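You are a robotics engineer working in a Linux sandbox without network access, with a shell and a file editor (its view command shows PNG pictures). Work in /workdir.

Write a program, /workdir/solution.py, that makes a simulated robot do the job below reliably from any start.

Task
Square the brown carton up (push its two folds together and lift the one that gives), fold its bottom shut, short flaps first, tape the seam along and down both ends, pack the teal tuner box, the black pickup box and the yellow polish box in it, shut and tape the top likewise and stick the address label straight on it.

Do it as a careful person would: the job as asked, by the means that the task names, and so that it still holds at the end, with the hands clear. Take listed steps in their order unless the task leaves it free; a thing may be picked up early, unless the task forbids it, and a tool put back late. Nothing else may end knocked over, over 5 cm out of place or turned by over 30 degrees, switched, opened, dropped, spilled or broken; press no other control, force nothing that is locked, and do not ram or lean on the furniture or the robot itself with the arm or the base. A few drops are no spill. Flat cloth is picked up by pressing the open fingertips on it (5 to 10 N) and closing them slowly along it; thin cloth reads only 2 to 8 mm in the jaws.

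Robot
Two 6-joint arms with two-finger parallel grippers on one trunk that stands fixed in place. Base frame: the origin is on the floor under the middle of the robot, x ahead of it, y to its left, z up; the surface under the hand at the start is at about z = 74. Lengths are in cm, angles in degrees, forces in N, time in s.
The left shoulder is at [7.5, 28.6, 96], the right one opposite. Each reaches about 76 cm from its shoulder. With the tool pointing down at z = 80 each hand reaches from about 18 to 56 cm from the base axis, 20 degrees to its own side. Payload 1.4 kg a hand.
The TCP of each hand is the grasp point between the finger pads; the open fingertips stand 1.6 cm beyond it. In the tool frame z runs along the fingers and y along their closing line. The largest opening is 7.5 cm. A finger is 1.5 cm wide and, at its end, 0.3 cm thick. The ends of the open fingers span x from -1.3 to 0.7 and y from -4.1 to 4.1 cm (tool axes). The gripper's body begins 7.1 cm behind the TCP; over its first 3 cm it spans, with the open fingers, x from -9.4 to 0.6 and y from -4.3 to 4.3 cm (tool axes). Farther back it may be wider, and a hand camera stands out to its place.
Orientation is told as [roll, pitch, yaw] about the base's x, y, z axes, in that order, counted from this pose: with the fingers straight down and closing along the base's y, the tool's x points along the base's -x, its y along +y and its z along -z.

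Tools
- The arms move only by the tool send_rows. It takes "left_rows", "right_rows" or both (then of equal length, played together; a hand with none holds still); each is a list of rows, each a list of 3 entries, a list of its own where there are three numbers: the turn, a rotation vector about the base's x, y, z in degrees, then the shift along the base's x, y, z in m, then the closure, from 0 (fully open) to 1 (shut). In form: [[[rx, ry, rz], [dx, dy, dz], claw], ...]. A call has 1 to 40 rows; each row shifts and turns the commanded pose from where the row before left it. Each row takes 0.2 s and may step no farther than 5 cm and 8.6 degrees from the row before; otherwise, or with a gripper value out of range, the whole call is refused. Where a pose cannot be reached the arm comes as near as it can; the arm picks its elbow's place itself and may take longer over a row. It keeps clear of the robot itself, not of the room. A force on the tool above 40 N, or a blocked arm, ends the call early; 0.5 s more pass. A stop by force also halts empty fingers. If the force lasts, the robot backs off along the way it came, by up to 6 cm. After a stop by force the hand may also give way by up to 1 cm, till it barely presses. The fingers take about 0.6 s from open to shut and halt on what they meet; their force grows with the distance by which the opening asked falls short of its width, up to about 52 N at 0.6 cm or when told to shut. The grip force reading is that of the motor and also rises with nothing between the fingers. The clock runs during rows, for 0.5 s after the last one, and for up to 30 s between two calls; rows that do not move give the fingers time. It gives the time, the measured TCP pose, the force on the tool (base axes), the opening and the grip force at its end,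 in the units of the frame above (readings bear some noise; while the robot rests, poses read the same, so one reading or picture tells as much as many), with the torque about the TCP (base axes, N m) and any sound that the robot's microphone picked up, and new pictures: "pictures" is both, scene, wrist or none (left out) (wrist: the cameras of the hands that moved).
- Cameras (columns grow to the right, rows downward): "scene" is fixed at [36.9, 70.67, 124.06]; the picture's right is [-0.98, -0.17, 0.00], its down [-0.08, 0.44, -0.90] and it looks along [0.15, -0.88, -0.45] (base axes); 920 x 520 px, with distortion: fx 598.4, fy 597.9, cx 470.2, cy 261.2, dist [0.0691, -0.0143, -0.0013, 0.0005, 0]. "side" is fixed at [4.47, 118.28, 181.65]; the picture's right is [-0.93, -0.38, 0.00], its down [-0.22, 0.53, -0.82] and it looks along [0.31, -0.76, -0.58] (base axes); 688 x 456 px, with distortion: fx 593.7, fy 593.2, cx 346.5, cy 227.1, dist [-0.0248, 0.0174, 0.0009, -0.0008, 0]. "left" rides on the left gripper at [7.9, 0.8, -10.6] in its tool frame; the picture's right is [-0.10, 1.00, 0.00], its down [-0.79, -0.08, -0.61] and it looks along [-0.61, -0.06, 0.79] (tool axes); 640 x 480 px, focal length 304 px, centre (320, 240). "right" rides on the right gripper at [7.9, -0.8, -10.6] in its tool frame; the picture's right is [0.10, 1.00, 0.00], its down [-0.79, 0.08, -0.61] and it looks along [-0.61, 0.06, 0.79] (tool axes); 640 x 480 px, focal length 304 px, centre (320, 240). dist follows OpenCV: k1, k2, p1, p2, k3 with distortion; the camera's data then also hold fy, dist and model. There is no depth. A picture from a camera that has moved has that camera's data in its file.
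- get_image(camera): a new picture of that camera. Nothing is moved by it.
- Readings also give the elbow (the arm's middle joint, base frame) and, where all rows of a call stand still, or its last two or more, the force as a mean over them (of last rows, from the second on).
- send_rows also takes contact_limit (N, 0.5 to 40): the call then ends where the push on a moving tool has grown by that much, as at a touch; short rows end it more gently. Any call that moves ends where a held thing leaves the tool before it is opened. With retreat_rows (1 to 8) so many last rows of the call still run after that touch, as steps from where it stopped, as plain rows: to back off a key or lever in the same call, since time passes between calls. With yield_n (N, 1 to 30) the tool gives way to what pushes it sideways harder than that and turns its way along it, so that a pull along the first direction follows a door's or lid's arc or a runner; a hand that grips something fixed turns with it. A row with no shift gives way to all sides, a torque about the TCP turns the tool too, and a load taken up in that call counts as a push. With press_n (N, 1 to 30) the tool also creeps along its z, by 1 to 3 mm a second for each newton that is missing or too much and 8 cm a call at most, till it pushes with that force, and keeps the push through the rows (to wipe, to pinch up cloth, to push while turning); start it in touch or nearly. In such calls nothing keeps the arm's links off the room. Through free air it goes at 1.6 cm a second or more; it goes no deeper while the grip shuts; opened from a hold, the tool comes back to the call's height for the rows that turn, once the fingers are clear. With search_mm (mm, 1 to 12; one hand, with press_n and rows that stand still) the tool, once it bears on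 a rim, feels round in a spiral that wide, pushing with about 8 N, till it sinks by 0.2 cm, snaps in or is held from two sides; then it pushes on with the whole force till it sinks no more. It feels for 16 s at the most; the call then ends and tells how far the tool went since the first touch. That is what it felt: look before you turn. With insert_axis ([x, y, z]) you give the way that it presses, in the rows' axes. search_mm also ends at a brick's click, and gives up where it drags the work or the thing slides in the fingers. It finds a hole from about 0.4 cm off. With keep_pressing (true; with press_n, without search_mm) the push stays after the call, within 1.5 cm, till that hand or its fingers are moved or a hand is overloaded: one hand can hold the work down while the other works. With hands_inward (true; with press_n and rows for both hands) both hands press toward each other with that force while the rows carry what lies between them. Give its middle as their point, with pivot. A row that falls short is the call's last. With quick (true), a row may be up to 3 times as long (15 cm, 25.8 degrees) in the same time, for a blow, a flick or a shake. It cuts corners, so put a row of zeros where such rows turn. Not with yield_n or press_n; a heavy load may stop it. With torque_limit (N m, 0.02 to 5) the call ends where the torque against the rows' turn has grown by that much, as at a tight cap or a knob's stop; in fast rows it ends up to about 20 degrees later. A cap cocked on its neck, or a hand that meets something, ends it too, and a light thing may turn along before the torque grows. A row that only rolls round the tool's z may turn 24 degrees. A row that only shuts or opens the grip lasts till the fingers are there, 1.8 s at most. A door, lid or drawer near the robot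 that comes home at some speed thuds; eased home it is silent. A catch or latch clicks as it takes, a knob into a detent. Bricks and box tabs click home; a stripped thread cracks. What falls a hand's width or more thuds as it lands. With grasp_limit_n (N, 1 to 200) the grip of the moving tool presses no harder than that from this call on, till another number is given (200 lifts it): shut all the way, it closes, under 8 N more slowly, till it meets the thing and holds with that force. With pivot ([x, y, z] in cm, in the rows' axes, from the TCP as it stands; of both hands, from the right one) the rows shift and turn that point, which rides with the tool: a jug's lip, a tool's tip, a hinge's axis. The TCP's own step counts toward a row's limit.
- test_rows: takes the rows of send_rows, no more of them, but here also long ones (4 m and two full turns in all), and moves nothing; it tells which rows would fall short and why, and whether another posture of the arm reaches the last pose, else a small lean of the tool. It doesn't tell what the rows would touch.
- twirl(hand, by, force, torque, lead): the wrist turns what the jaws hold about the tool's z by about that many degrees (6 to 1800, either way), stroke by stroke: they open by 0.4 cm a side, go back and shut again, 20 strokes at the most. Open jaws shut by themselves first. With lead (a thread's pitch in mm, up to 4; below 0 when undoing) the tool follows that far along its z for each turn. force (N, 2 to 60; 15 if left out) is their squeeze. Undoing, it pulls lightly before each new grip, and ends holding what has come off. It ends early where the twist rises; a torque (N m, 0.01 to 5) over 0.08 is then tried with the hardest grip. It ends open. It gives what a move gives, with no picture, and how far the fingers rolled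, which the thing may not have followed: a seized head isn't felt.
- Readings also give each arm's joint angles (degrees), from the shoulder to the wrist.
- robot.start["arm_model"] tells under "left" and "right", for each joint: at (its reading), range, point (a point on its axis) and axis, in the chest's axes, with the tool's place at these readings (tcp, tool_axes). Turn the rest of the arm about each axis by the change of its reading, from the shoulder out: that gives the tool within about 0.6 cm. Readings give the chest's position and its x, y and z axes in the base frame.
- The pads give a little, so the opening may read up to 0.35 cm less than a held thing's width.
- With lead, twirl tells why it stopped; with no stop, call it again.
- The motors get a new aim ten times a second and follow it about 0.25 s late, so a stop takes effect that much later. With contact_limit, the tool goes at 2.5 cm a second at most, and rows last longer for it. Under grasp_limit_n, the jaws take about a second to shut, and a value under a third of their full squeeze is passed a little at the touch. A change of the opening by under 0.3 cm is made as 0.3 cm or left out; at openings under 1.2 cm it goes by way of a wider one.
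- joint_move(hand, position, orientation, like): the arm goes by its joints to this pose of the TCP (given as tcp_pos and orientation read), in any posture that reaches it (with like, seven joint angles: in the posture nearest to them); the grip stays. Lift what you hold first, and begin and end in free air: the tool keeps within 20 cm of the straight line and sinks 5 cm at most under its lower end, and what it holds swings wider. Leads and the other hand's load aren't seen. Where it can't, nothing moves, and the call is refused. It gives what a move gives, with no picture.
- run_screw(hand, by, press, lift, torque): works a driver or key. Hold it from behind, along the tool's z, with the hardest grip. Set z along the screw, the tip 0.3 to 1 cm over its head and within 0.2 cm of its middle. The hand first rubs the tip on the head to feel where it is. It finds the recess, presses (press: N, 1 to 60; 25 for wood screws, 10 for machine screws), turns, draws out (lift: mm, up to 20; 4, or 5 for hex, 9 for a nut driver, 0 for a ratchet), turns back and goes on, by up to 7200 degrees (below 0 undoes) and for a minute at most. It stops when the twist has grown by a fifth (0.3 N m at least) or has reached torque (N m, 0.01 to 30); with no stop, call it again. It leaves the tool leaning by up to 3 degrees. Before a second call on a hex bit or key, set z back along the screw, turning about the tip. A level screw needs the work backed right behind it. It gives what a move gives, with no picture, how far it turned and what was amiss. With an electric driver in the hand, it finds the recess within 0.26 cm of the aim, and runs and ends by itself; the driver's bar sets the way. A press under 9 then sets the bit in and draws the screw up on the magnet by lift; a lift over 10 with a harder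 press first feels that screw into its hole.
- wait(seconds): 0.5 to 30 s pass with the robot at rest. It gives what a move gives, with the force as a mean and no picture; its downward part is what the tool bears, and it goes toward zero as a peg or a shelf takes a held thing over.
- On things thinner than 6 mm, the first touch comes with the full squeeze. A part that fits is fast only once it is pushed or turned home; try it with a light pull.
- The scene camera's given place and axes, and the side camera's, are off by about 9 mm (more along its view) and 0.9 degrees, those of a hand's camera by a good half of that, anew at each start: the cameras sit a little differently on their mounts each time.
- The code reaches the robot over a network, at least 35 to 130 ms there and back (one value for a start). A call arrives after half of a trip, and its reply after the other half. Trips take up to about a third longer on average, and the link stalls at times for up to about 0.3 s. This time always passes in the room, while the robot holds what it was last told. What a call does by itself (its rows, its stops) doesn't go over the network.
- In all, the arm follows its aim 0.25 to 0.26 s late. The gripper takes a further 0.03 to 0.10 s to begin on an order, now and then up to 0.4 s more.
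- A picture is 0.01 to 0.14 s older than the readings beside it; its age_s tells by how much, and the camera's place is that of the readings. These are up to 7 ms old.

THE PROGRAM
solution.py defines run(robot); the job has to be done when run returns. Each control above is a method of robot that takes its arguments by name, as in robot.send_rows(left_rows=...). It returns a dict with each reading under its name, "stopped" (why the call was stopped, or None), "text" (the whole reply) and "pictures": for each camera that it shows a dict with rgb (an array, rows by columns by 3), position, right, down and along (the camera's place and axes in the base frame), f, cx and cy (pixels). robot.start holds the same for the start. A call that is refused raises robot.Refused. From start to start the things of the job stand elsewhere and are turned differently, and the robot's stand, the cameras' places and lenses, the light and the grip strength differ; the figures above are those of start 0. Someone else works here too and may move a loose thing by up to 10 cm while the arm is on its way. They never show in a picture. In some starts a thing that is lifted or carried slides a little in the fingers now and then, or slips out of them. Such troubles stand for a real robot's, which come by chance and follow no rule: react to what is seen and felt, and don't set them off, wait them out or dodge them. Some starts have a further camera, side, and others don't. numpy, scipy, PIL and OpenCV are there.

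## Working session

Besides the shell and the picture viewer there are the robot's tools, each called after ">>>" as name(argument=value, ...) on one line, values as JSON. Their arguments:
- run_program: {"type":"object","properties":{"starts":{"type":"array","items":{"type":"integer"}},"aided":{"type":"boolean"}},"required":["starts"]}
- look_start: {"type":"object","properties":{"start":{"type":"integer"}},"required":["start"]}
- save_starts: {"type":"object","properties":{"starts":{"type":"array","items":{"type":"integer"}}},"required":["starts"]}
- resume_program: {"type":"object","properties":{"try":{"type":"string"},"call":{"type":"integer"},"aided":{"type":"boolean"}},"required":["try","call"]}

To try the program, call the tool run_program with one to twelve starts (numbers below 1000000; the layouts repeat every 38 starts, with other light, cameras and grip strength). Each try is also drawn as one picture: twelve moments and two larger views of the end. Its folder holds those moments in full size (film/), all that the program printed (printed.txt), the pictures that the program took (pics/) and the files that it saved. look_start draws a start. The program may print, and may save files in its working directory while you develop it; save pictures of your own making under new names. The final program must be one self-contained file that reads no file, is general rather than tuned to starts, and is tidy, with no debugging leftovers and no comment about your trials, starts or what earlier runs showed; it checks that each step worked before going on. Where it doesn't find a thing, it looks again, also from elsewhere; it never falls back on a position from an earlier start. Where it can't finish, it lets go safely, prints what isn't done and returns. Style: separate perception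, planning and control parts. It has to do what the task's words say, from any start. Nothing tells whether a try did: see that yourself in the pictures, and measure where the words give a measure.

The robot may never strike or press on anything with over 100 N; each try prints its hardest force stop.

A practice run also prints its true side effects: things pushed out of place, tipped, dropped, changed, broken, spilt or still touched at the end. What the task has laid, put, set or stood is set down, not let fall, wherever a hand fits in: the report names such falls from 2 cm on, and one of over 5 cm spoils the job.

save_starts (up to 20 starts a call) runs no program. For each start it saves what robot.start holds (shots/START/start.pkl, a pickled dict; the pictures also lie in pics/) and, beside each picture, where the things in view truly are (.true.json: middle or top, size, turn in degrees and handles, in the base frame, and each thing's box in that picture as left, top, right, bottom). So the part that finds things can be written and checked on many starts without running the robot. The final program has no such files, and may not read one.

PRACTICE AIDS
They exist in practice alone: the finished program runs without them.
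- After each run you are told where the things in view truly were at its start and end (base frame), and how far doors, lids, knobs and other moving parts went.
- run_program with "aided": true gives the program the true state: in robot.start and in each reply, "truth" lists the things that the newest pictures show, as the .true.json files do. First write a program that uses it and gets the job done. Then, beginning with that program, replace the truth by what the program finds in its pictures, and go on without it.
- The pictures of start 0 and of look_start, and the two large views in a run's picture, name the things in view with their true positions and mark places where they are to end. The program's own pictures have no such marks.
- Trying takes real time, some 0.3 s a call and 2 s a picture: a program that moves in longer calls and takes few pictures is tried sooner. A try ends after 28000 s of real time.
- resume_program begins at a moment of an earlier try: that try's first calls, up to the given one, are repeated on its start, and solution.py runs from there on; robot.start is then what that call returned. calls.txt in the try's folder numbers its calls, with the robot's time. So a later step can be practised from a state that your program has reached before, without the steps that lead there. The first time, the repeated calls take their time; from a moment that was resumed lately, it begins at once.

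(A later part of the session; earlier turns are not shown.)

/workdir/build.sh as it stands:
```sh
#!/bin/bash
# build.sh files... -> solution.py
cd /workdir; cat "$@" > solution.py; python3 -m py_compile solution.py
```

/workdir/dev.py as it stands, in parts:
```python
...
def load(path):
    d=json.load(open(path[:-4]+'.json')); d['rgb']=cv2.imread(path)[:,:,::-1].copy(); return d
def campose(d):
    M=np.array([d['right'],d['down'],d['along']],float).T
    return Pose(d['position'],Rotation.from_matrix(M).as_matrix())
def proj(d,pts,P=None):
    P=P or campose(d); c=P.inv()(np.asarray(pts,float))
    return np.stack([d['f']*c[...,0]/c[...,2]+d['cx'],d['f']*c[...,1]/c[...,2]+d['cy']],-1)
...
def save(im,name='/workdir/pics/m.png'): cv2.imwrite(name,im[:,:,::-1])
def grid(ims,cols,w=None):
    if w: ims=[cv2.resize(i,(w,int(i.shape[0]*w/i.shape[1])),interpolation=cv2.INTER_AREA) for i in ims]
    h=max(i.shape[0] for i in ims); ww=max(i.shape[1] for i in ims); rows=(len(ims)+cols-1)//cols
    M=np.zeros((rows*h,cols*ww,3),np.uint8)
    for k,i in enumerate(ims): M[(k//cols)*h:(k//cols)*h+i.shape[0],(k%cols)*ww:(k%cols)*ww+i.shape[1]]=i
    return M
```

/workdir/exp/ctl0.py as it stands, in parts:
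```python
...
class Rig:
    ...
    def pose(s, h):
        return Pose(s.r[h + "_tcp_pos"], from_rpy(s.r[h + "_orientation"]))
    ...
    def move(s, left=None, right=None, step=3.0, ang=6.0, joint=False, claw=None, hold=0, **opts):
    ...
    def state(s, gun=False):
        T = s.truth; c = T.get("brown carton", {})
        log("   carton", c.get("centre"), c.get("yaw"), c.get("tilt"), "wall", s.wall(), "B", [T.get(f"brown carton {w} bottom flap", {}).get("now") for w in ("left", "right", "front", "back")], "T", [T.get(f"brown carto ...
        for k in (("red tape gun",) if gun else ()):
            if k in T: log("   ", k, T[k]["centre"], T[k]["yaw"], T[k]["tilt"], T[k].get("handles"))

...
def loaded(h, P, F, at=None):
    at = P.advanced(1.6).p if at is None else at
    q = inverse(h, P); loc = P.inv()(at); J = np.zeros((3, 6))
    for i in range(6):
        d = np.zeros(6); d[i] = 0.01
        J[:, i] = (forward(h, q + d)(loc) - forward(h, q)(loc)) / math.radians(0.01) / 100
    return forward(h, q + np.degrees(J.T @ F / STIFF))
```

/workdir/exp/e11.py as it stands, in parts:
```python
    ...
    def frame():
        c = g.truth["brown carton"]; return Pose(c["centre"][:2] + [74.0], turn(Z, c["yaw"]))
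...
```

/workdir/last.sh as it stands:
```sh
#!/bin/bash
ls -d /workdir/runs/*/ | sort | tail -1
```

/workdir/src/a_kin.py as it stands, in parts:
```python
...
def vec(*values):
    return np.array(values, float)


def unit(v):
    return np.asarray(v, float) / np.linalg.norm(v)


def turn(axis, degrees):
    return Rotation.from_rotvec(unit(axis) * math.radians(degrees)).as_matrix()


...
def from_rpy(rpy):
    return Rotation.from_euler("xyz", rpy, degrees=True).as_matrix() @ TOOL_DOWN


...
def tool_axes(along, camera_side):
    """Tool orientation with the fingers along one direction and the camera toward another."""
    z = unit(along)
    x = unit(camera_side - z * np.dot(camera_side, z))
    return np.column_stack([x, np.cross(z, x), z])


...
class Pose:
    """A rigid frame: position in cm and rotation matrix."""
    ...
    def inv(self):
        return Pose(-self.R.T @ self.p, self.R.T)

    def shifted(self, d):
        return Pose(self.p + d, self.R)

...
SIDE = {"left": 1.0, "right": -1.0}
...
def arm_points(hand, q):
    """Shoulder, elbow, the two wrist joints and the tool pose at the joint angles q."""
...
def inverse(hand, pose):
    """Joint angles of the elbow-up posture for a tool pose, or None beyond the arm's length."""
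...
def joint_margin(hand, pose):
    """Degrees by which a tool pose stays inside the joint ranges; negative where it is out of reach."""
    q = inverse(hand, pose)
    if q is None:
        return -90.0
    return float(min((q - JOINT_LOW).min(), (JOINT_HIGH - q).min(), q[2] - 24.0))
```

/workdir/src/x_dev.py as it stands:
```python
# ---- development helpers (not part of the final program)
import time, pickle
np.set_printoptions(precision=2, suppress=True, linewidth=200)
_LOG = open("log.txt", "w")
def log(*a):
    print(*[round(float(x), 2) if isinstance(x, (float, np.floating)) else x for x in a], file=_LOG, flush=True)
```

```bash
cd /workdir && cat runs/023_start35/log.txt; ls runs/023_start35/pics | tail -30
```

```text
#1 t45.0  r at [ 45.52 -31.13  98.96] [ -2. -22.  -1.] err [ 0.1  -0.39  0.22] [-0.5 -0.2 -0.1] F [-2.2, 0.5, -2.4] gap 7.49 
#2 t49.6  l at [45.99  2.27 90.84] [  42.  -32. -116.] err [-0.21  0.1  -0.1 ] [-0.2  0.8  0.1] F [3.6, -2.4, -0.4] gap 0.0 
#2 t49.6  r at [ 45.37 -31.67  90.98] [-50. -24. 115.] err [-0.04 -0.19  0.04] [-0.1  0.2 -0.2] F [3.8, -0.8, -0.3] gap 7.49 
#3 t50.7  l at [46.39  0.04 83.53] [  43.  -32. -117.] err [ 0.23 -0.13  0.59] [-0.8 -0.5 -0.1] F [-0.9, 2.1, 4.3] gap 0.0 
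#3 t50.7  r at [ 45.62 -29.66  83.37] [-51. -23. 116.] err [ 0.17 -0.18  0.43] [-0.2 -0.8  0.3] F [-1.4, -2.5, 3.8] gap 7.49 
#4 t52.8  l at [46.53 -0.94 83.67] [  43.  -32. -119.] err [ 1.24  3.91 -0.94] [5.2 0.3 5.1] F [-0.1, 6.1, 2.4] gap 0.0 stopped in row 8 (left hand): the force on the tool passed its limit at 43 N (the readings are from after the stop); the commanded pose is now the measured one
#4 t52.8  r at [ 46.21 -29.81  83.53] [-52. -21. 114.] err [ 1.57 -5.26 -0.12] [-8.5 -2.5 -8.4] F [0.5, -8.2, -1.3] gap 7.49 stopped in row 8 (left hand): the force on the tool passed its limit at 43 N (the readings are from after the stop); the commanded pose is now the measured one
     ['stopped in row 8 (left hand): the force on the tool passed its limit at 43 N (the readings are from after the stop); the commanded pose is now the mea']
   carton [47.1, -14.8, 74.3] -92.0 1 wall 89.6 B [2.2, 17.8, 1.3, 0.9] T [1.3, -0.0, 0.1, 0.0]
  !! margin left -7.44 [   9.24   34.17   85.14   54.88   32.76 -125.44]
#5 t57.4  l at [51.72 12.8  89.91] [  39.  -27. -145.] err [ 2.62  2.03 -2.1 ] [11.3 -7.3  5.6] F [8.4, 18.6, -6.7] gap 0.05 
#5 t57.4  r at [36.62 -7.63 92.03] [-54. -30.  80.] err [-0.16 -2.38 -0.29] [-1.6 -2.2 -6.9] F [-11.5, -21.9, 4.0] gap 7.49 
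     ['left hand out of reach, approached as far as the arm can: row 20 (row 20: joint 6 at its end (1 is at the shoulder); short by 1.2 cm and 2.0 degrees)']
   carton [45.0, 1.8, 80.2] -128.0 16 wall 74.6 B [3.0, 23.0, 0.9, -4.2] T [1.3, -0.0, 0.1, 0.0]
  !! margin left -7.44 [   9.24   34.17   85.14   54.88   32.76 -125.44]
#6 t59.4  l at [51.98 12.26 90.37] [  41.  -27. -146.] err [ 2.88  1.49 -1.64] [ 9.7 -7.7  5.8] F [10.6, 13.9, -1.4] gap 0.0 
#6 t59.4  r at [38.1  -7.88 92.48] [-27. -37.  70.] err [-0.06 -2.33 -0.92] [-6.7 -2.8 -3.1] F [-15.0, -16.6, 6.4] gap 7.51 
   carton [43.8, 1.8, 80.1] -117.0 24 wall 73.9 B [1.4, 21.8, 0.9, -13.0] T [1.1, -0.0, 0.1, 0.0]
  !! margin left -7.44 [   9.24   34.17   85.14   54.88   32.76 -125.44]
#7 t61.6  l at [51.45 12.46 90.11] [  39.  -29. -144.] err [ 2.35  1.69 -1.9 ] [10.  -5.2  6.6] F [9.7, 16.3, -2.1] gap 0.0 
#7 t61.6  r at [38.99 -8.14 91.88] [ 12. -40.  47.] err [ 0.08 -1.48 -1.04] [-4.2 -2.1 -3.4] F [-9.7, -18.0, 7.0] gap 7.51 
   carton [47.0, -0.3, 79.9] -99.0 24 wall 76.7 B [1.4, 25.3, 0.9, -28.7] T [1.4, -0.0, 0.1, 0.0]
  !! margin left -7.44 [   9.24   34.17   85.14   54.88   32.76 -125.44]
#8 t63.8  l at [49.35 11.62 89.88] [  37.  -34. -145.] err [ 0.25  0.85 -2.13] [ 8.4 -0.1  5. ] F [3.5, 8.7, -2.1] gap 0.0 
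#8 t63.8  r at [38.9  -7.11 91.89] [ 53. -34.  26.] err [ 0.28  0.56 -0.06] [ 1.9 -2.8 -2.3] F [-4.0, -9.1, 4.8] gap 7.49 
   carton [52.7, 0.4, 79.8] -86.0 30 wall 61.6 B [1.3, 25.4, 0.9, -21.3] T [0.9, -0.0, 2.3, 0.0]
  !! margin left -7.44 [   9.24   36.57   89.18   48.49   32.76 -125.44]
#9 t65.4  l at [48.25 10.87 87.25] [  39.  -38. -146.] err [-0.82  0.1  -1.43] [5.4 2.5 3.8] F [-1.7, 10.6, 3.2] gap 0.0 
#9 t65.4  r at [38.88 -7.06 88.87] [ 54. -32.  25.] err [0.21 0.6  0.19] [ 2.2 -1.4 -2.7] F [-4.0, -12.5, 6.9] gap 7.49 
   carton [54.8, -0.2, 79.4] -86.0 29 wall 63.4 B [6.2, 29.5, -0.6, -12.6] T [0.9, -0.0, 2.3, 0.0]
  !! margin left -11.14 [   5.88   39.23   84.22   50.09   39.16 -129.14]
#10 t66.5  l at [48.97 10.79 87.32] [  42.  -37. -148.] err [-3.19 -3.64 -0.52] [-2.1  4.8  2.2] F [-1.6, 2.3, -0.4] gap 0.0 
#10 t66.5  r at [37.31 -7.92 88.25] [ 54. -29.  26.] err [1.27 2.56 0.41] [ 4.8 -3.1 -1.7] F [2.9, -1.5, -0.4] gap 7.49 
     ['left hand out of reach, approached as far as the arm can: row 3 (row 3: joint 6 at its end (1 is at the shoulder); short by 0.9 cm and 1.0 degrees)']
   carton [54.6, -0.3, 79.0] -89.0 26 wall 62.2 B [3.3, 24.8, -0.7, -10.9] T [0.9, -0.0, 2.3, 0.0]
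041_scene.json
041_scene.png
045_left.json
045_left.png
045_right.json
045_right.png
045_scene.json
045_scene.png
046_scene.json
046_scene.png
047_scene.json
047_scene.png
048_scene.json
048_scene.png
049_scene.json
049_scene.png
050_scene.json
050_scene.png
051_scene.json
051_scene.png
052_left.json
052_left.png
052_right.json
052_right.png
052_scene.json
052_scene.png
```

View /workdir/runs/023_start35/film.png

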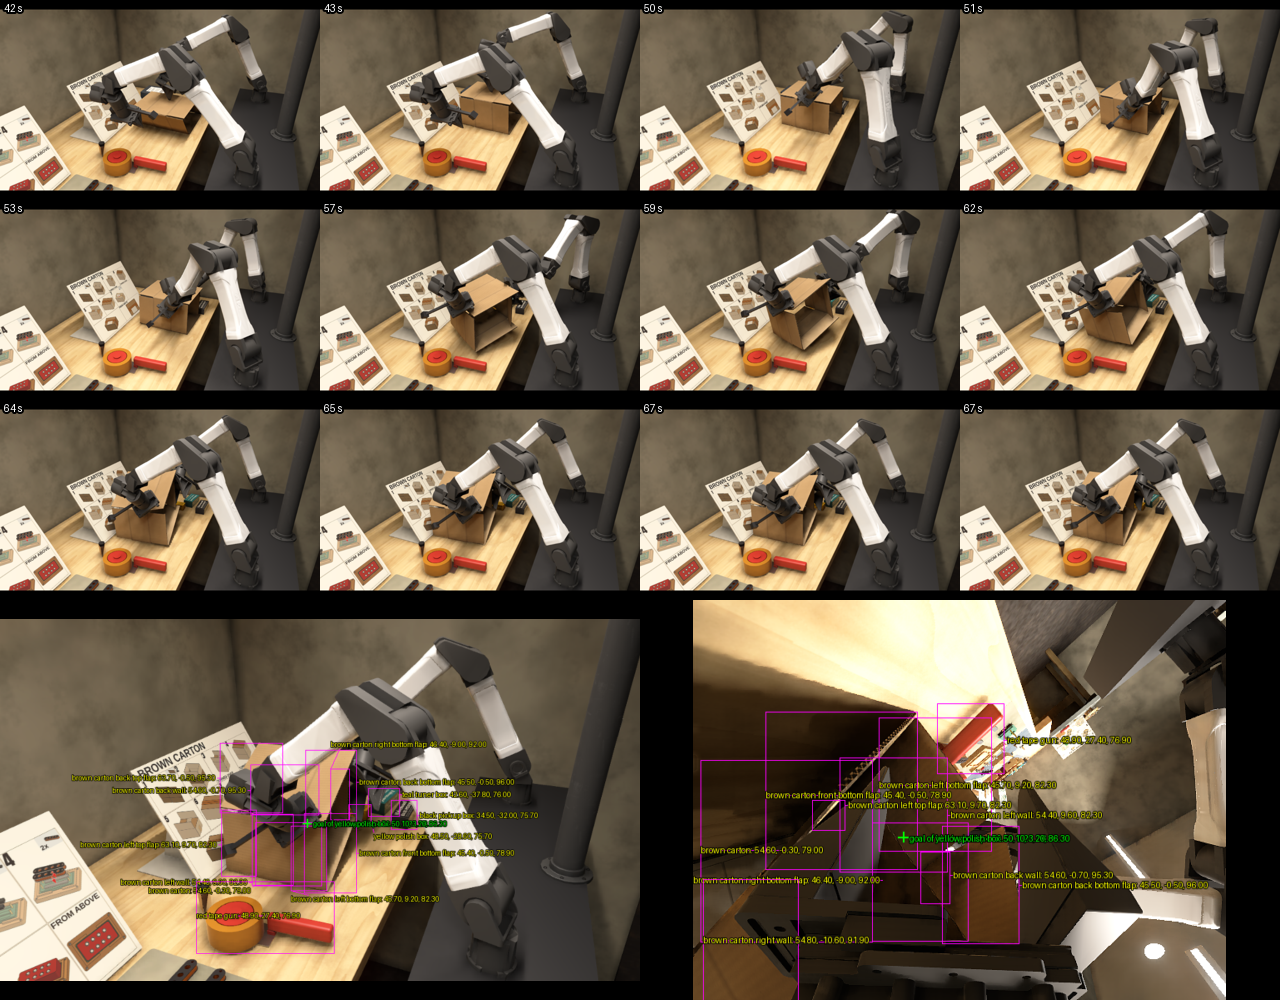

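```bash
cd /workdir && cat > /tmp/prof.py <<'EOF'
exec(open('/workdir/dev.py').read())
ims=[]
cands=[]
for i in range(38):
    st=pickle.load(open(f'shots/{i}/start.pkl','rb'))
    for cam in ('scene','side'):
        if cam not in st['pictures']: continue
        d=st['pictures'][cam]
        for h in SIDE:
            P=Pose(st[h+'_tcp_pos'],from_rpy(st[h+'_orientation']))
            pts=P(np.array([(11,0,-14),(-10,0,-22),(0,0,2),(-10,0,-7)],float))
            uv=proj(d,pts); H,W=d['rgb'].shape[:2]
            c=campose(d).inv()(pts)
            if (c[:,2]>0).all() and (uv>0).all() and (uv[:,0]<W).all() and (uv[:,1]<H).all():
                view=unit(P.p-np.array(d['position']))
                cands.append((d['f']/c[2,2],abs(view@P.R[:,1]),abs(view@P.R[:,0]),i,cam,h))
cands.sort(key=lambda c:-c[0]*c[1]**4)
print(cands[:6])
sel=cands[:3]
cands.sort(key=lambda c:-c[0]*c[2]**4)
print(cands[:3]); sel+=cands[:3]
for k,(s,a,b,i,cam,h) in enumerate(sel):
    st=pickle.load(open(f'shots/{i}/start.pkl','rb')); d=st['pictures'][cam]
    P=Pose(st[h+'_tcp_pos'],from_rpy(st[h+'_orientation']))
    S=20
    u,v=np.meshgrid(np.arange(-15,15,1/S),np.arange(-26,4,1/S))
    pts=np.stack([u,0*u,v],-1) if k<3 else np.stack([0*u-3,u,v],-1)
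    uv=proj(d,P(pts)).astype(np.float32)
    im=cv2.remap(d['rgb'],uv[...,0],uv[...,1],cv2.INTER_CUBIC)
    im=(255*(im/255.)**0.5).astype(np.uint8)
    for x in range(-15,15,5): cv2.line(im,((x+15)*S,0),((x+15)*S,600),(255,0,0) if x==0 else (0,160,0),1)
    for z in range(-25,4,5): cv2.line(im,(0,(z+26)*S),(600,(z+26)*S),(255,0,0) if z==0 else (0,160,0),1)
    ims.append(im)
save(grid(ims,3))
EOF
python3 /tmp/prof.py
```

```text
[(np.float64(8.642282817534317), np.float64(0.9519795010939336), np.float64(0.06485416176427052), 22, 'scene', 'left'), (np.float64(9.006554250891432), np.float64(0.9334443769217612), np.float64(0.06279670599027738), 16, 'scene', 'left'), (np.float64(8.770906034280706), np.float64(0.9243436111449542), np.float64(0.0621370574058627), 25, 'scene', 'left'), (np.float64(8.87330055326273), np.float64(0.9215832289645242), np.float64(0.06670725557263833), 26, 'scene', 'left'), (np.float64(6.507949878186381), np.float64(0.9909298259636856), np.float64(0.10478592004298327), 33, 'scene', 'right'), (np.float64(6.513365660652575), np.float64(0.986530763162119), np.float64(0.03761020302329694), 29, 'scene', 'right')]
[(np.float64(6.113000509791354), np.float64(0.5014678843249445), np.float64(0.7510285943697674), 12, 'side', 'left'), (np.float64(5.440665392900353), np.float64(0.29746924604446745), np.float64(0.6854787954883405), 7, 'side', 'left'), (np.float64(5.490673391995513), np.float64(0.4227143951084799), np.float64(0.6410268369603369), 16, 'side', 'left')]
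```

View /workdir/pics/m.png

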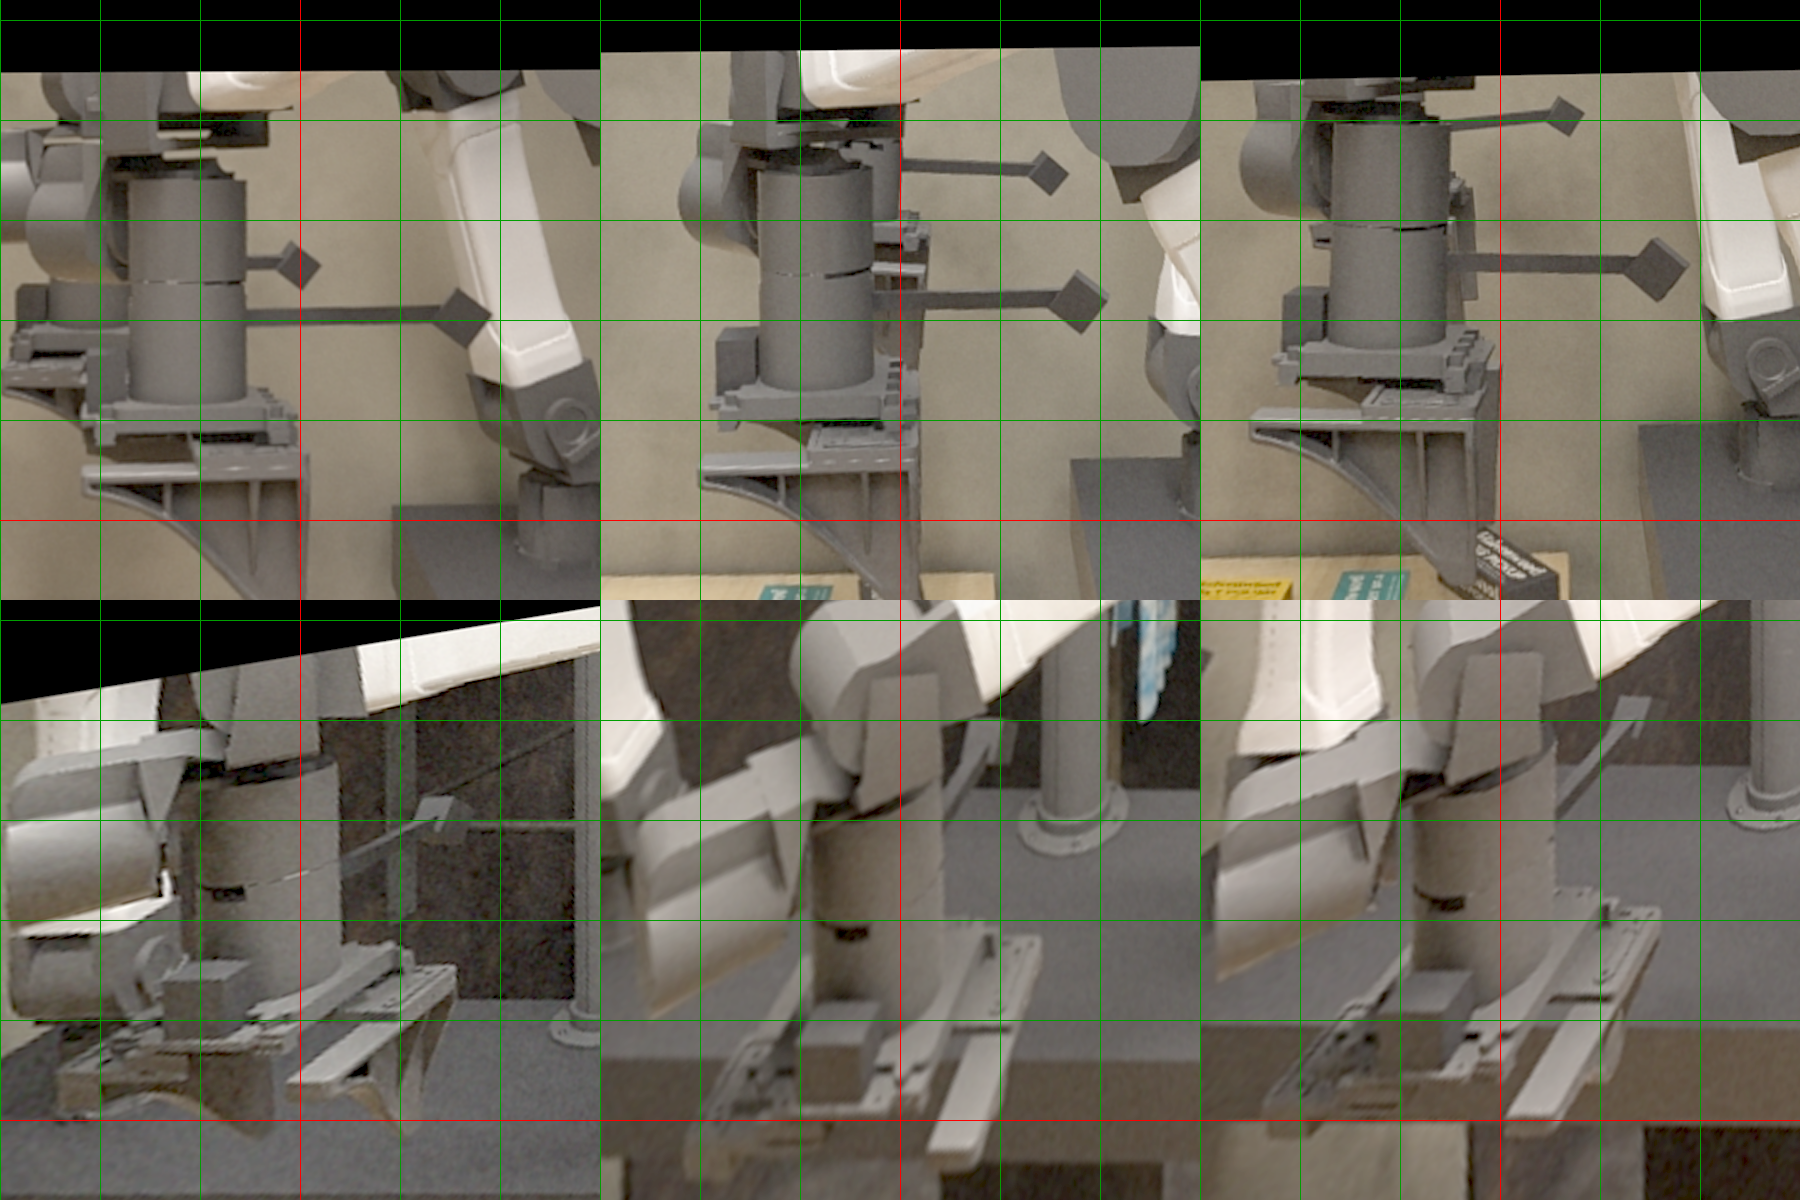

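```bash
cd /workdir
cat > src/b_body.py <<'EOF'


# ---------------------------------------------------------------- the hand's shape

FINGER_SECTIONS = ((1.6, -1.3, 0.25), (-0.8, -3.0, 0.63), (-3.5, -5.6, 1.6), (-5.3, -7.9, 2.3), (-6.6, -9.5, 2.4))
HOUSING = np.array(
    [(x, y, z) for x in (-9.4, -4.4, 0.6) for y in (-4.3, 0.0, 4.3) for z in (-7.1, -10.1)]
    + [(-4.4 + 3 * math.cos(a), 3 * math.sin(a), z) for a in np.arange(8) * math.pi / 4 for z in (-13.0, -16.5, -20.0)]
    + [(x, y, z) for x, z in ((9.6, -11.0), (8.3, -9.5), (8.3, -12.6), (6.8, -11.0), (3.0, -11.0)) for y in (-1.8, 1.8)])


def finger_points(gap):
    """Outline points of both fingers in the tool frame, the tips first."""
    return np.array([(x, s * (gap / 2 + t), z) for z, low, thick in FINGER_SECTIONS
                     for x in (low, 0.7) for t in (0.0, thick) for s in (-1, 1)])


def hand_points(hand, pose, gap, skip_tips=False):
    """Outline points of a hand and its wrist in the base frame."""
    fingers = finger_points(gap)[16 if skip_tips else 0:]
    points = pose(np.vstack([fingers, HOUSING]))
    q = inverse(hand, pose)
    if q is None:
        return points
    _, elbow, wrist, centre, _ = arm_points(hand, q)
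    link = turn(Z, -SIDE[hand] * q[0]) @ turn(Y, q[1] + q[2] + q[3])
    around = np.vstack([np.eye(3), -np.eye(3)])
    balls = ((centre - link[:, 0] * 6.0, 3.3), (wrist, 4.0), ((wrist + elbow) / 2, 3.0))
    return np.vstack([points] + [middle + radius * around for middle, radius in balls])


class Block:
    """An oriented box: the pose of its middle and its size."""

    def __init__(self, pose, size):
        self.pose = pose
        self.size = np.array(size, float)

    def distance(self, points):
        """Signed distance of the nearest of the points."""
        d = np.abs(self.pose.inv()(points)) - self.size / 2
        return float((np.linalg.norm(np.maximum(d, 0), axis=-1) + np.minimum(d.max(axis=-1), 0)).min())
EOF
cat > exp/flipsearch.py <<'EOF'
exec(open('/workdir/dev.py').read()); exec(open('/workdir/src/b_body.py').read())
def hp(h,c,psi,L,th,cam,half=11.3):
    T=turn(Z,psi); n=-SIDE[h]*T@Y; u=T@(Z*math.cos(math.radians(th))-X*math.sin(math.radians(th)))
    a=math.radians(L); z=n*math.sin(a)-u*math.cos(a); x=cam*(u*math.sin(a)+n*math.cos(a))
    R=tool_axes(z,x); return Pose(vec(*c)-n*half-z*1.6,R),n
for name,rot,zs in (('stand',-90,(82,88,90,89,87.2)),('down',-90,(87.2,89,89,87,82)),('up',-90,(82,84,84,83,79.5)),('down+',90,(87.2,89,89,87,82)),('up+',90,(82,84,84,83,79.5))):
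    res=[]
    for h in ('right',):
      for cam,Ls in ((1,(42,50,60,70,80)),(-1,(55,65,75))):
        for L in Ls:
            for psi in (-45,-30,-15,0,15,30,45):
                for c in ((44,0),(50,0),(44,8),(44,-8)):
                    for th0 in range(-120,150,15):
                        m=99;cl=99
                        for k in range(5):
                            P,n=hp(h,(*c,zs[k]),psi,L,th0+rot*k/4,cam)
                            m=min(m,joint_margin(h,P))
                            if m<0: break
                            cl=min(cl,hand_points(h,P,6,True)[:,2].min()-74)
                        if m>=0: res.append((round(min(m,cl*6)),round(m),round(float(cl),1),cam,L,psi,c,th0))
    res.sort(reverse=True)
    print(name)
    for psi in (-45,-30,-15,0,15,30,45): print(' psi',psi,[r[1:] for r in res if r[5]==psi][:3])
EOF
time python3 exp/flipsearch.py
```

```text
stand
 psi -45 [(35, 6.3, -1, 55, -45, (44, 8), 45), (34, 6.5, -1, 55, -45, (44, 8), 30), (27, 6.3, -1, 55, -45, (50, 0), 45)]
 psi -30 [(26, 6.3, -1, 55, -30, (44, 8), 45), (23, 6.3, -1, 55, -30, (50, 0), 45), (21, 6.5, -1, 55, -30, (44, 8), 30)]
 psi -15 [(23, 6.3, -1, 55, -15, (44, 8), 45), (16, 6.3, -1, 55, -15, (44, 0), 45), (15, 6.5, -1, 55, -15, (44, 8), 30)]
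 psi 0 [(15, 4.3, -1, 65, 0, (44, 8), 45), (12, 5.1, -1, 55, 0, (44, 8), 60), (12, 3.4, -1, 75, 0, (44, 0), 60)]
 psi 15 [(8, 2.6, 1, 70, 15, (44, 8), 90), (8, 1.7, 1, 60, 15, (44, 8), 75), (9, 1.2, 1, 70, 15, (44, 8), 75)]
 psi 30 []
 psi 45 []
down
 psi -45 [(35, 6.3, -1, 55, -45, (44, 8), 45), (34, 6.5, -1, 55, -45, (44, 8), 60), (28, 6.3, -1, 55, -45, (50, 0), 45)]
 psi -30 [(27, 6.3, -1, 55, -30, (44, 8), 45), (24, 6.3, -1, 55, -30, (50, 0), 45), (24, 4.6, -1, 65, -30, (44, 8), 30)]
 psi -15 [(23, 6.3, -1, 55, -15, (44, 8), 45), (22, 6.5, -1, 55, -15, (50, 0), 60), (19, 6.5, -1, 55, -15, (44, 8), 60)]
 psi 0 [(25, 6.5, -1, 55, 0, (44, 8), 60), (20, 4.2, -1, 65, 0, (44, 8), 60), (20, 4.2, -1, 65, 0, (44, 0), 60)]
 psi 15 [(15, 2.6, 1, 60, 15, (44, 8), 75), (13, 4.7, 1, 50, 15, (44, 8), 75), (13, 1.9, 1, 70, 15, (44, 8), 90)]
 psi 30 []
 psi 45 []
up
 psi -45 [(27, 4.0, -1, 55, -45, (44, 8), 60), (34, 3.8, -1, 55, -45, (44, 8), 45), (27, 3.8, -1, 55, -45, (50, 0), 45)]
 psi -30 [(26, 3.8, -1, 55, -30, (44, 8), 45), (23, 3.8, -1, 55, -30, (50, 0), 45), (21, 2.6, -1, 55, -30, (44, 8), 30)]
 psi -15 [(23, 3.8, -1, 55, -15, (44, 8), 45), (22, 3.8, -1, 55, -15, (50, 0), 45), (16, 3.8, -1, 55, -15, (44, 0), 45)]
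 psi 0 [(17, 2.6, 1, 42, 0, (44, 0), 60), (12, 4.0, -1, 55, 0, (44, 8), 60), (16, 1.8, -1, 65, 0, (44, 8), 45)]
 psi 15 [(16, 2.2, 1, 50, 15, (44, 8), 75), (12, 2.7, 1, 42, 15, (44, 8), 75), (9, 2.7, 1, 42, 15, (44, 0), 75)]
 psi 30 []
 psi 45 []
down+
 psi -45 [(35, 6.3, -1, 55, -45, (44, 8), -45), (34, 6.5, -1, 55, -45, (44, 8), -60), (27, 6.3, -1, 55, -45, (50, 0), -45)]
 psi -30 [(26, 6.3, -1, 55, -30, (44, 8), -45), (23, 6.3, -1, 55, -30, (50, 0), -45), (21, 6.5, -1, 55, -30, (44, 8), -60)]
 psi -15 [(23, 6.3, -1, 55, -15, (44, 8), -45), (16, 6.3, -1, 55, -15, (44, 0), -45), (15, 6.5, -1, 55, -15, (44, 8), -60)]
 psi 0 [(15, 4.3, -1, 65, 0, (44, 8), -45), (12, 5.1, -1, 55, 0, (44, 8), -30), (12, 3.4, -1, 75, 0, (44, 0), -30)]
 psi 15 [(8, 2.6, 1, 70, 15, (44, 8), 0), (8, 1.7, 1, 60, 15, (44, 8), -15), (9, 1.2, 1, 70, 15, (44, 8), -15)]
 psi 30 []
 psi 45 []
up+
 psi -45 [(27, 4.0, -1, 55, -45, (44, 8), -60), (25, 4.0, -1, 55, -45, (50, 0), -60), (34, 3.8, -1, 55, -45, (44, 8), -45)]
 psi -30 [(21, 4.0, -1, 55, -30, (44, 8), -60), (19, 3.8, -1, 55, -30, (44, 8), -45), (16, 3.8, -1, 55, -30, (50, 0), -45)]
 psi -15 [(19, 3.8, -1, 55, -15, (50, 0), -45), (18, 3.8, -1, 55, -15, (44, 8), -45), (15, 4.0, -1, 55, -15, (44, 8), -60)]
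 psi 0 [(16, 1.8, -1, 65, 0, (44, 8), -45), (7, 2.1, -1, 65, 0, (44, 0), -30), (10, 0.9, -1, 75, 0, (44, 0), -30)]
 psi 15 [(6, 1.0, -1, 65, 15, (44, 8), -15), (9, 0.7, -1, 75, 15, (44, 8), -15), (9, 0.2, 1, 42, 15, (44, 8), -15)]
 psi 30 []
 psi 45 []
real	0m8.391s
user	0m8.380s
sys	0m0.060s
```

```bash
cd /workdir && cat > exp/e14.py <<'EOF'
def run(robot):
    g = Rig(robot)
    def hp(h, c, psi, L, th, out=0.0, F=0):
        T = turn(Z, psi); n = -SIDE[h] * T @ Y; u = T @ (Z * math.cos(math.radians(th)) - X * math.sin(math.radians(th)))
        a = math.radians(L); z = n * math.sin(a) - u * math.cos(a); x = -(u * math.sin(a) + n * math.cos(a))
        if h == "left": x = np.cross(u, n) * np.sign(np.cross(u, n) @ (-T @ X))
        R = tool_axes(z, x); p = vec(*c) - n * (11.3 + out)
        P = Pose(p - R @ (vec(-1.3, 0, 1.6) if h == "right" else vec(-0.3, 0, 1.6)), R)
        return loaded(h, P, n * F) if F else P
    def both(items, out=0.0, F=0):
        return {"left": [hp("left", c, psi, 38, 30, out, F) for c, psi, th in items], "right": [hp("right", c, psi, 55, th, out, F) for c, psi, th in items]}
    c0 = vec(46.35, -14.7, 82.3); p0 = -1
    g.move(right=g.cmd["right"].shifted(vec(0, -16, 5)), claw={"right": 0.2})
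    g.move(**both([(c0 + Z * 8, p0, 45)], out=4), joint=True)
    g.move(**both([(c0, p0, 45)], out=2), pictures="both")
    g.move(**both([(c0, p0, 45)], F=10), step=0.7, ang=2, pictures="scene"); g.state()
    c1 = vec(44, 4, 90.5); p1 = -35
    g.move(**both([(c0 + Z * 4, p0, 45), (c1, p1, 45)], F=10), step=1.5, ang=4, pictures="scene"); g.state()
    for th in (15, -15, -45):
        g.move(**both([(c1, p1, th)], F=10), step=1.5, ang=4, pictures="scene"); g.state()
    c2 = vec(44, 4, 87.2)
    g.move(**both([(c2, p1, -45)], F=10), step=0.7, pictures="scene"); g.state()
    g.move(**both([(c2, p1, -45)], out=2), step=0.7, pictures="both"); g.state()
EOF
./build.sh src/a_kin.py src/x_dev.py exp/ctl0.py exp/e14.py
```

```text
(no output)
```

>>> resume_program(try="runs/021_start35", call=30, aided=true)

```text
start 35: the program ran to its end; ended at 68 s after 10 calls; force stops 0; side effects: none; picture: runs/024_start35/film.png
truly, at the start (base frame, cm): brown carton middle [46.5, 5.5, 74.2], turned -90.0 degrees; teal tuner box middle [42.6, -37.8, 76.0], turned 83.0 degrees; brown carton inside top [42.0, 5.5, 82.3], turned -90.0 degrees; black pickup box middle [34.5, -32.0, 75.7], turned -90.0 degrees; yellow polish box middle [48.4, -27.3, 75.7], turned 3.0 degrees; address label middle [63.5, -33.0, 81.5], turned -90.0 degrees; brown carton front bottom flap middle [37.4, 5.5, 74.2], turned to 0.0 degrees (shut 90.0, open 0.0); brown carton left bottom flap middle [37.8, 8.5, 74.8], turned to 0.0 degrees (shut 90.0, open 0.0); brown carton back bottom flap middle [37.4, -10.5, 75.1], turned to 0.0 degrees (shut 90.0, open 0.0); brown carton left wall middle [46.5, 8.5, 74.8], turned to 2.0 degrees (shut 90.0, open 0.0); brown carton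 back wall middle [46.5, -10.5, 75.1], turned to 178.0 degrees (shut 90.0, open 0.0); brown carton back top flap middle [55.6, -10.5, 75.1], turned to 0.0 degrees (shut 90.0, open 0.0); brown carton left top flap middle [55.2, 8.5, 74.8], turned to 0.0 degrees (shut 90.0, open 0.0); brown carton front top flap middle [55.6, 5.5, 74.2], turned to 0.0 degrees (shut 90.0, open 0.0); red tape gun middle [48.9, 27.2, 76.9], turned 5.0 degrees; label feeder middle [66.1, -33.0, 77.7], turned -90.0 degrees
truly, at the end (base frame, cm): brown carton middle [44.1, 3.3, 74.2], turned -123.0 degrees; teal tuner box middle [42.6, -37.8, 76.0], turned 83.0 degrees; brown carton inside top [40.4, 5.7, 82.3], turned -123.0 degrees; black pickup box middle [34.5, -32.0, 75.7], turned -90.0 degrees; yellow polish box middle [48.5, -28.6, 75.7], turned -1.0 degrees; address label middle [63.5, -33.0, 81.5], turned -90.0 degrees; brown carton right wall middle [38.0, -6.3, 82.4], turned to 88.3 degrees (shut 90.0, open 0.0); brown carton left wall middle [50.0, 12.6, 82.4], turned to 88.3 degrees (shut 90.0, open 0.0); brown carton right bottom flap middle [30.7, -1.5, 82.3], turned to 1.2 degrees (shut 90.0, open 0.0); brown carton right top flap middle [45.4, -11.0, 82.3], turned to -0.0 degrees (shut 90.0, open 0.0); brown carton left bottom flap middle [42.7, 17.3, 82.4], turned to 0.0 degrees (shut 90.0, open 0.0); brown carton left top flap middle [57.4, 7.8, 82.4], turned to 1.3 degrees (shut 90.0, open 0.0); brown carton back wall middle [43.9, 3.0, 90.5], turned to 91.7 degrees (shut 90.0, open 0.0); red tape gun middle [48.9, 27.4, 76.9], turned 5.0 degrees; brown carton back bottom flap middle [36.2, 7.9, 90.5], turned to 0.0 degrees (shut 90.0, open 0.0); brown carton back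 top flap middle [51.6, -2.0, 90.5], turned to 0.0 degrees (shut 90.0, open 0.0)
truly, parts that move: brown carton front bottom flap turns from 90 (shut) to 0 (open) degrees: 0 at the start, 0 to 1 on the way, 1 at the end; brown carton left bottom flap turns from 90 (shut) to 0 (open) degrees: 0 at the start, 0 to 0 on the way, 0 at the end; brown carton back bottom flap turns from 90 (shut) to 0 (open) degrees: 0 at the start, 0 to 0 on the way, 0 at the end; brown carton left wall turns from 90 (shut) to 0 (open) degrees: 2 at the start, 2 to 120.4 on the way, 88.3 at the end; brown carton back wall turns from 90 (shut) to 0 (open) degrees: 178 at the start, 59.6 to 178 on the way, 91.7 at the end; brown carton back top flap turns from 90 (shut) to 0 (open) degrees: 0 at the start, 0 to 0 on the way, 0 at the end; brown carton left top flap turns from 90 (shut) to 0 (open) degrees: 0 at the start, 0 to 1.3 on the way, 1.3 at the end; brown carton front top flap turns from 90 (shut) to 0 (open) degrees: 0 at the start, 0 to 0.9 on the way, 0.9 at the end
```

```bash
cd /workdir && cat $(./last.sh)log.txt
```

```text
#1 t45.0  r at [ 45.51 -31.14  98.96] [ -3. -22.  -1.] err [ 0.09 -0.4   0.22] [-0.7 -0.2 -0.4] F [-2.2, 0.5, -2.4] gap 6.0 
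  !! margin right -12.05 [ -22.99   20.11  117.37   32.82   24.3  -130.05]
#2 t50.0  l at [45.84  2.41 90.92] [-37. -28.  -2.] err [ 0.1   0.81 -0.32] [ 0.9  1.8 -0.1] F [2.1, -1.0, -0.4] gap 0.0 
#2 t50.0  r at [ 46.3  -32.17  89.73] [-48. -41. 122.] err [ 0.15 -0.11 -0.47] [-1.3 10.7 -4.7] F [3.3, -1.9, -0.5] gap 6.0 
     ['right hand out of reach, approached as far as the arm can: row 21 (row 21: joint 6 at its end (1 is at the shoulder); short by 0.2 cm and 6.0 degrees)']
  !! margin right -9.5 [ -19.73   30.41  126.5     6.47   25.04 -122.44]
#3 t51.1  l at [45.96  0.41 83.26] [-37. -29.  -2.] err [0.25 0.81 0.02] [ 1.   1.2 -0.1] F [-0.5, 1.0, 1.6] gap 0.0 
#3 t51.1  r at [ 46.36 -30.19  82.11] [-49. -41. 123.] err [ 0.17 -0.13 -0.09] [-0.9 10.1 -4.5] F [-1.9, 0.7, 2.4] gap 6.0 
  !! margin right -3.43 [ -15.63   29.09  130.37   -1.27   20.98 -115.06]
#4 t52.9  l at [45.62 -2.44 83.84] [-40. -29.  -2.] err [ 0.51  1.87 -0.81] [3.3 1.4 1.1] F [-2.6, 9.3, 2.0] gap 0.0 
#4 t52.9  r at [ 46.1  -27.71  82.17] [-51. -42. 125.] err [ 0.55 -1.31 -0.89] [-4.5 10.3 -5.8] F [3.6, -10.4, -3.5] gap 6.0 
   carton [46.7, -14.3, 74.2] -90.0 0 wall 88.1 B [0.0, 4.1, 0.2, 0.0] T [1.3, -0.0, 0.1, 0.0]
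#5 t57.3  l at [49.25 13.87 92.24] [-43. -27. -32.] err [ 0.54  1.   -0.33] [ 2.8 -0.2  0.3] F [-3.2, 0.9, -1.2] gap 0.0 
#5 t57.3  r at [36.72 -5.49 91.34] [-51. -45.  94.] err [ 0.18 -0.41 -0.46] [ 3.8  9.8 -4.1] F [-1.5, -3.6, 0.0] gap 6.0 
   carton [43.6, 2.5, 78.4] -121.0 23 wall 120.4 B [0.0, 1.2, 1.0, 0.0] T [1.3, -0.0, 0.1, 0.0]
#6 t59.5  l at [49.28 13.92 92.23] [-43. -27. -32.] err [ 0.57  1.05 -0.34] [ 2.8 -0.3  0.3] F [-1.0, 0.2, 0.1] gap 0.0 
#6 t59.5  r at [37.29 -5.78 91.8 ] [-10. -56.  62.] err [ 0.13 -0.39 -0.49] [ 2.1 11.  -2.5] F [-3.5, -2.0, -0.2] gap 6.0 
   carton [43.7, 2.4, 78.3] -122.0 22 wall 119.1 B [0.0, 1.2, 1.0, 0.0] T [1.3, -0.0, 0.1, 0.0]
#7 t61.7  l at [49.31 14.02 92.17] [-43. -27. -32.] err [ 0.6   1.15 -0.4 ] [ 3.1 -0.3  0.4] F [-0.3, 1.4, -0.4] gap 0.0 
#7 t61.7  r at [37.75 -6.33 91.4 ] [ 36. -49.  26.] err [ 0.25 -0.3  -0.45] [ 1.7 11.  -1. ] F [-2.4, -1.2, 0.2] gap 6.0 
   carton [43.6, 2.7, 78.1] -122.0 21 wall 117.2 B [0.0, 1.2, 1.0, 0.0] T [1.3, -0.0, 0.9, 0.0]
#8 t63.9  l at [49.31 14.01 92.17] [-43. -27. -32.] err [ 0.6   1.14 -0.4 ] [ 3.1 -0.3  0.4] F [-1.5, 0.5, -0.4] gap 0.0 
#8 t63.9  r at [37.31 -6.93 90.35] [ 64. -28.   8.] err [-0.06 -0.35 -0.59] [ 1.4 11.7  1. ] F [-2.7, -1.5, 0.9] gap 6.0 
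   carton [43.7, 2.9, 77.8] -122.0 19 wall 113.2 B [0.0, 1.2, 1.0, 0.0] T [1.3, -0.0, 0.9, 0.0]
#9 t65.5  l at [50.   14.27 88.82] [-41. -29. -33.] err [ 1.32  1.39 -0.43] [ 3.4 -2.4  0.3] F [2.8, 4.0, 1.6] gap 0.0 
#9 t65.5  r at [36.77 -6.92 87.21] [ 65. -26.   8.] err [-0.64 -0.35 -0.46] [ 2.  14.   1.6] F [-3.0, -4.9, 2.1] gap 6.0 
   carton [44.1, 3.1, 76.1] -123.0 10 wall 104.1 B [0.0, 1.2, 1.0, 0.0] T [1.3, -0.0, 0.9, 0.0]
#10 t67.5  l at [51.88 16.81 88.11] [-37. -29. -35.] err [ 0.42  0.6  -0.03] [1.2 0.5 0.5] F [-5.6, 0.1, -0.6] gap 0.0 
#10 t67.5  r at [35.47 -8.66 86.59] [ 64. -25.   9.] err [ 0.36 -0.14 -0.51] [ 1.7 11.2  0.9] F [0.6, 0.9, -2.2] gap 6.0 
   carton [44.1, 3.3, 74.2] -123.0 0 wall 88.3 B [0.0, 1.2, 1.0, 0.0] T [1.3, -0.0, 0.9, 0.0]
```

```bash
cd /workdir && tail -2 runs/024_start35/calls.txt && cat > exp/e15.py <<'EOF'
def hp(h, c, psi, th, out=0.0, F=0):
    L = 55 if h == "right" else 38
    if h == "left": th = 25
    T = turn(Z, psi); n = -SIDE[h] * T @ Y; u = T @ (Z * math.cos(math.radians(th)) - X * math.sin(math.radians(th)))
    a = math.radians(L); z = n * math.sin(a) - u * math.cos(a); x = -(u * math.sin(a) + n * math.cos(a))
    if h == "left": x = np.cross(u, n) * np.sign(np.cross(u, n) @ (-T @ X))
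    R = tool_axes(z, x); p = vec(*c) - n * (11.3 + out)
    P = Pose(p - R @ (vec(-1.3, 0, 1.6) if h == "right" else vec(-0.3, 0, 1.6)), R)
    return loaded(h, P, n * F, at=p) if F else P
def lathe(g, c0, psi, zs, F=14, adj=vec(0, 0, 0)):
    def both(items, out=0.0, F=0):
        return {h: [hp(h, c + (adj if h == "left" else 0), psi, th, out, F) for c, th in items] for h in SIDE}
    g.move(**both([(c0 + Z * 5, 45)], out=4), joint=True, claw={"right": 0.25, "left": 1})
    g.move(**both([(c0, 45)], out=2))
    g.move(**both([(c0, 45)], F=F), step=0.7, ang=2, pictures="scene"); g.state()
    n = turn(Z, psi) @ Y
    sep = (g.pose("left")(-0.3, 0, 1.6) - g.pose("right")(-1.3, 0, 1.6)) @ n
    out = sep / 2 - 11.3; log("sep", sep)
    g.move(**both([(c0, 45)], out=out, F=F), step=0.7, ang=2)
    at = lambda z: vec(c0[0], c0[1], z)
    g.move(**both([(at(zs[0]), 45)], out=out, F=F), step=1.5, ang=4, pictures="scene"); g.state()
    for th in (15, -15, -45):
        g.move(**both([(at(zs[0]), th + 15), (at(zs[0]), th)], out=out, F=F), step=1.5, ang=4, pictures="scene"); g.state()
    g.move(**both([(at(zs[1]), -45)], out=out, F=F), step=0.7, pictures="scene"); g.state()
    g.move(**both([(at(zs[1]), -45)], out=2), step=0.7, pictures="both"); g.state()
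def run(robot):
    g = Rig(robot)
    lathe(g, vec(44.0, 3.15, 82.3), -33, (90.5, 87.0), adj=vec(0, 0, 0.6))
EOF
./build.sh src/a_kin.py src/x_dev.py exp/ctl0.py exp/e15.py
```

```text
39 65.5 s send_rows
40 67.5 s send_rows
```

>>> resume_program(try="runs/024_start35", call=40, aided=true)

```text
start 35: the program ran to its end; ended at 88 s after 10 calls; force stops 0; side effects: post carton right is still touched; picture: runs/025_start35/film.png
truly, at the start (base frame, cm): brown carton middle [46.5, 5.5, 74.2], turned -90.0 degrees; teal tuner box middle [42.6, -37.8, 76.0], turned 83.0 degrees; brown carton inside top [42.0, 5.5, 82.3], turned -90.0 degrees; black pickup box middle [34.5, -32.0, 75.7], turned -90.0 degrees; yellow polish box middle [48.4, -27.3, 75.7], turned 3.0 degrees; address label middle [63.5, -33.0, 81.5], turned -90.0 degrees; brown carton front bottom flap middle [37.4, 5.5, 74.2], turned to 0.0 degrees (shut 90.0, open 0.0); brown carton left bottom flap middle [37.8, 8.5, 74.8], turned to 0.0 degrees (shut 90.0, open 0.0); brown carton back bottom flap middle [37.4, -10.5, 75.1], turned to 0.0 degrees (shut 90.0, open 0.0); brown carton left wall middle [46.5, 8.5, 74.8], turned to 2.0 degrees (shut 90.0, open 0.0); brown carton back wall middle [46.5, -10.5, 75.1], turned to 178.0 degrees (shut 90.0, open 0.0); brown carton back top flap middle [55.6, -10.5, 75.1], turned to 0.0 degrees (shut 90.0, open 0.0); brown carton left top flap middle [55.2, 8.5, 74.8], turned to 0.0 degrees (shut 90.0, open 0.0); brown carton front top flap middle [55.6, 5.5, 74.2], turned to 0.0 degrees (shut 90.0, open 0.0); red tape gun middle [48.9, 27.2, 76.9], turned 5.0 degrees; label feeder middle [66.1, -33.0, 77.7], turned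 -90.0 degrees
truly, at the end (base frame, cm): brown carton middle [35.6, -5.5, 74.2], turned -125.0 degrees; teal tuner box middle [42.6, -37.8, 76.0], turned 83.0 degrees; brown carton inside top [31.9, -3.0, 82.3], turned -125.0 degrees; black pickup box middle [34.5, -32.0, 75.7], turned -90.0 degrees; yellow polish box middle [48.5, -28.6, 75.7], turned -1.0 degrees; address label middle [63.5, -33.0, 81.5], turned -90.0 degrees; brown carton right wall middle [32.5, -10.0, 80.1], turned to 135.0 degrees (shut 90.0, open 0.0); brown carton right top flap middle [39.6, -15.0, 80.1], turned to -0.0 degrees (shut 90.0, open 0.0); brown carton left wall middle [45.2, 8.3, 79.9], turned to 135.0 degrees (shut 90.0, open 0.0); brown carton back wall middle [42.1, 3.8, 85.8], turned to 45.0 degrees (shut 90.0, open 0.0); brown carton back top flap middle [49.6, -1.4, 85.8], turned to 0.1 degrees (shut 90.0, open 0.0); brown carton right bottom flap middle [25.3, -4.9, 80.1], turned to 1.0 degrees (shut 90.0, open 0.0); brown carton left top flap middle [52.3, 3.2, 79.9], turned to 0.7 degrees (shut 90.0, open 0.0); brown carton left bottom flap middle [38.0, 13.3, 79.9], turned to -0.1 degrees (shut 90.0, open 0.0); brown carton front top flap middle [43.1, -10.7, 74.2], turned to 0.9 degrees (shut 90.0, open 0.0); red tape gun middle [48.9, 27.4, 76.9], turned 5.0 degrees
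truly, parts that move: brown carton front bottom flap turns from 90 (shut) to 0 (open) degrees: 0 at the start, 0 to 1 on the way, 0.9 at the end; brown carton left bottom flap turns from 90 (shut) to 0 (open) degrees: 0 at the start, -0.1 to 0 on the way, -0.1 at the end; brown carton back bottom flap turns from 90 (shut) to 0 (open) degrees: 0 at the start, 0 to 0 on the way, 0 at the end; brown carton left wall turns from 90 (shut) to 0 (open) degrees: 2 at the start, 2 to 135 on the way, 135 at the end; brown carton back wall turns from 90 (shut) to 0 (open) degrees: 178 at the start, 45 to 178 on the way, 45 at the end; brown carton back top flap turns from 90 (shut) to 0 (open) degrees: 0 at the start, 0 to 0.1 on the way, 0.1 at the end; brown carton left top flap turns from 90 (shut) to 0 (open) degrees: 0 at the start, 0 to 1.3 on the way, 0.7 at the end; brown carton front top flap turns from 90 (shut) to 0 (open) degrees: 0 at the start, 0 to 1.3 on the way, 0.9 at the end
```

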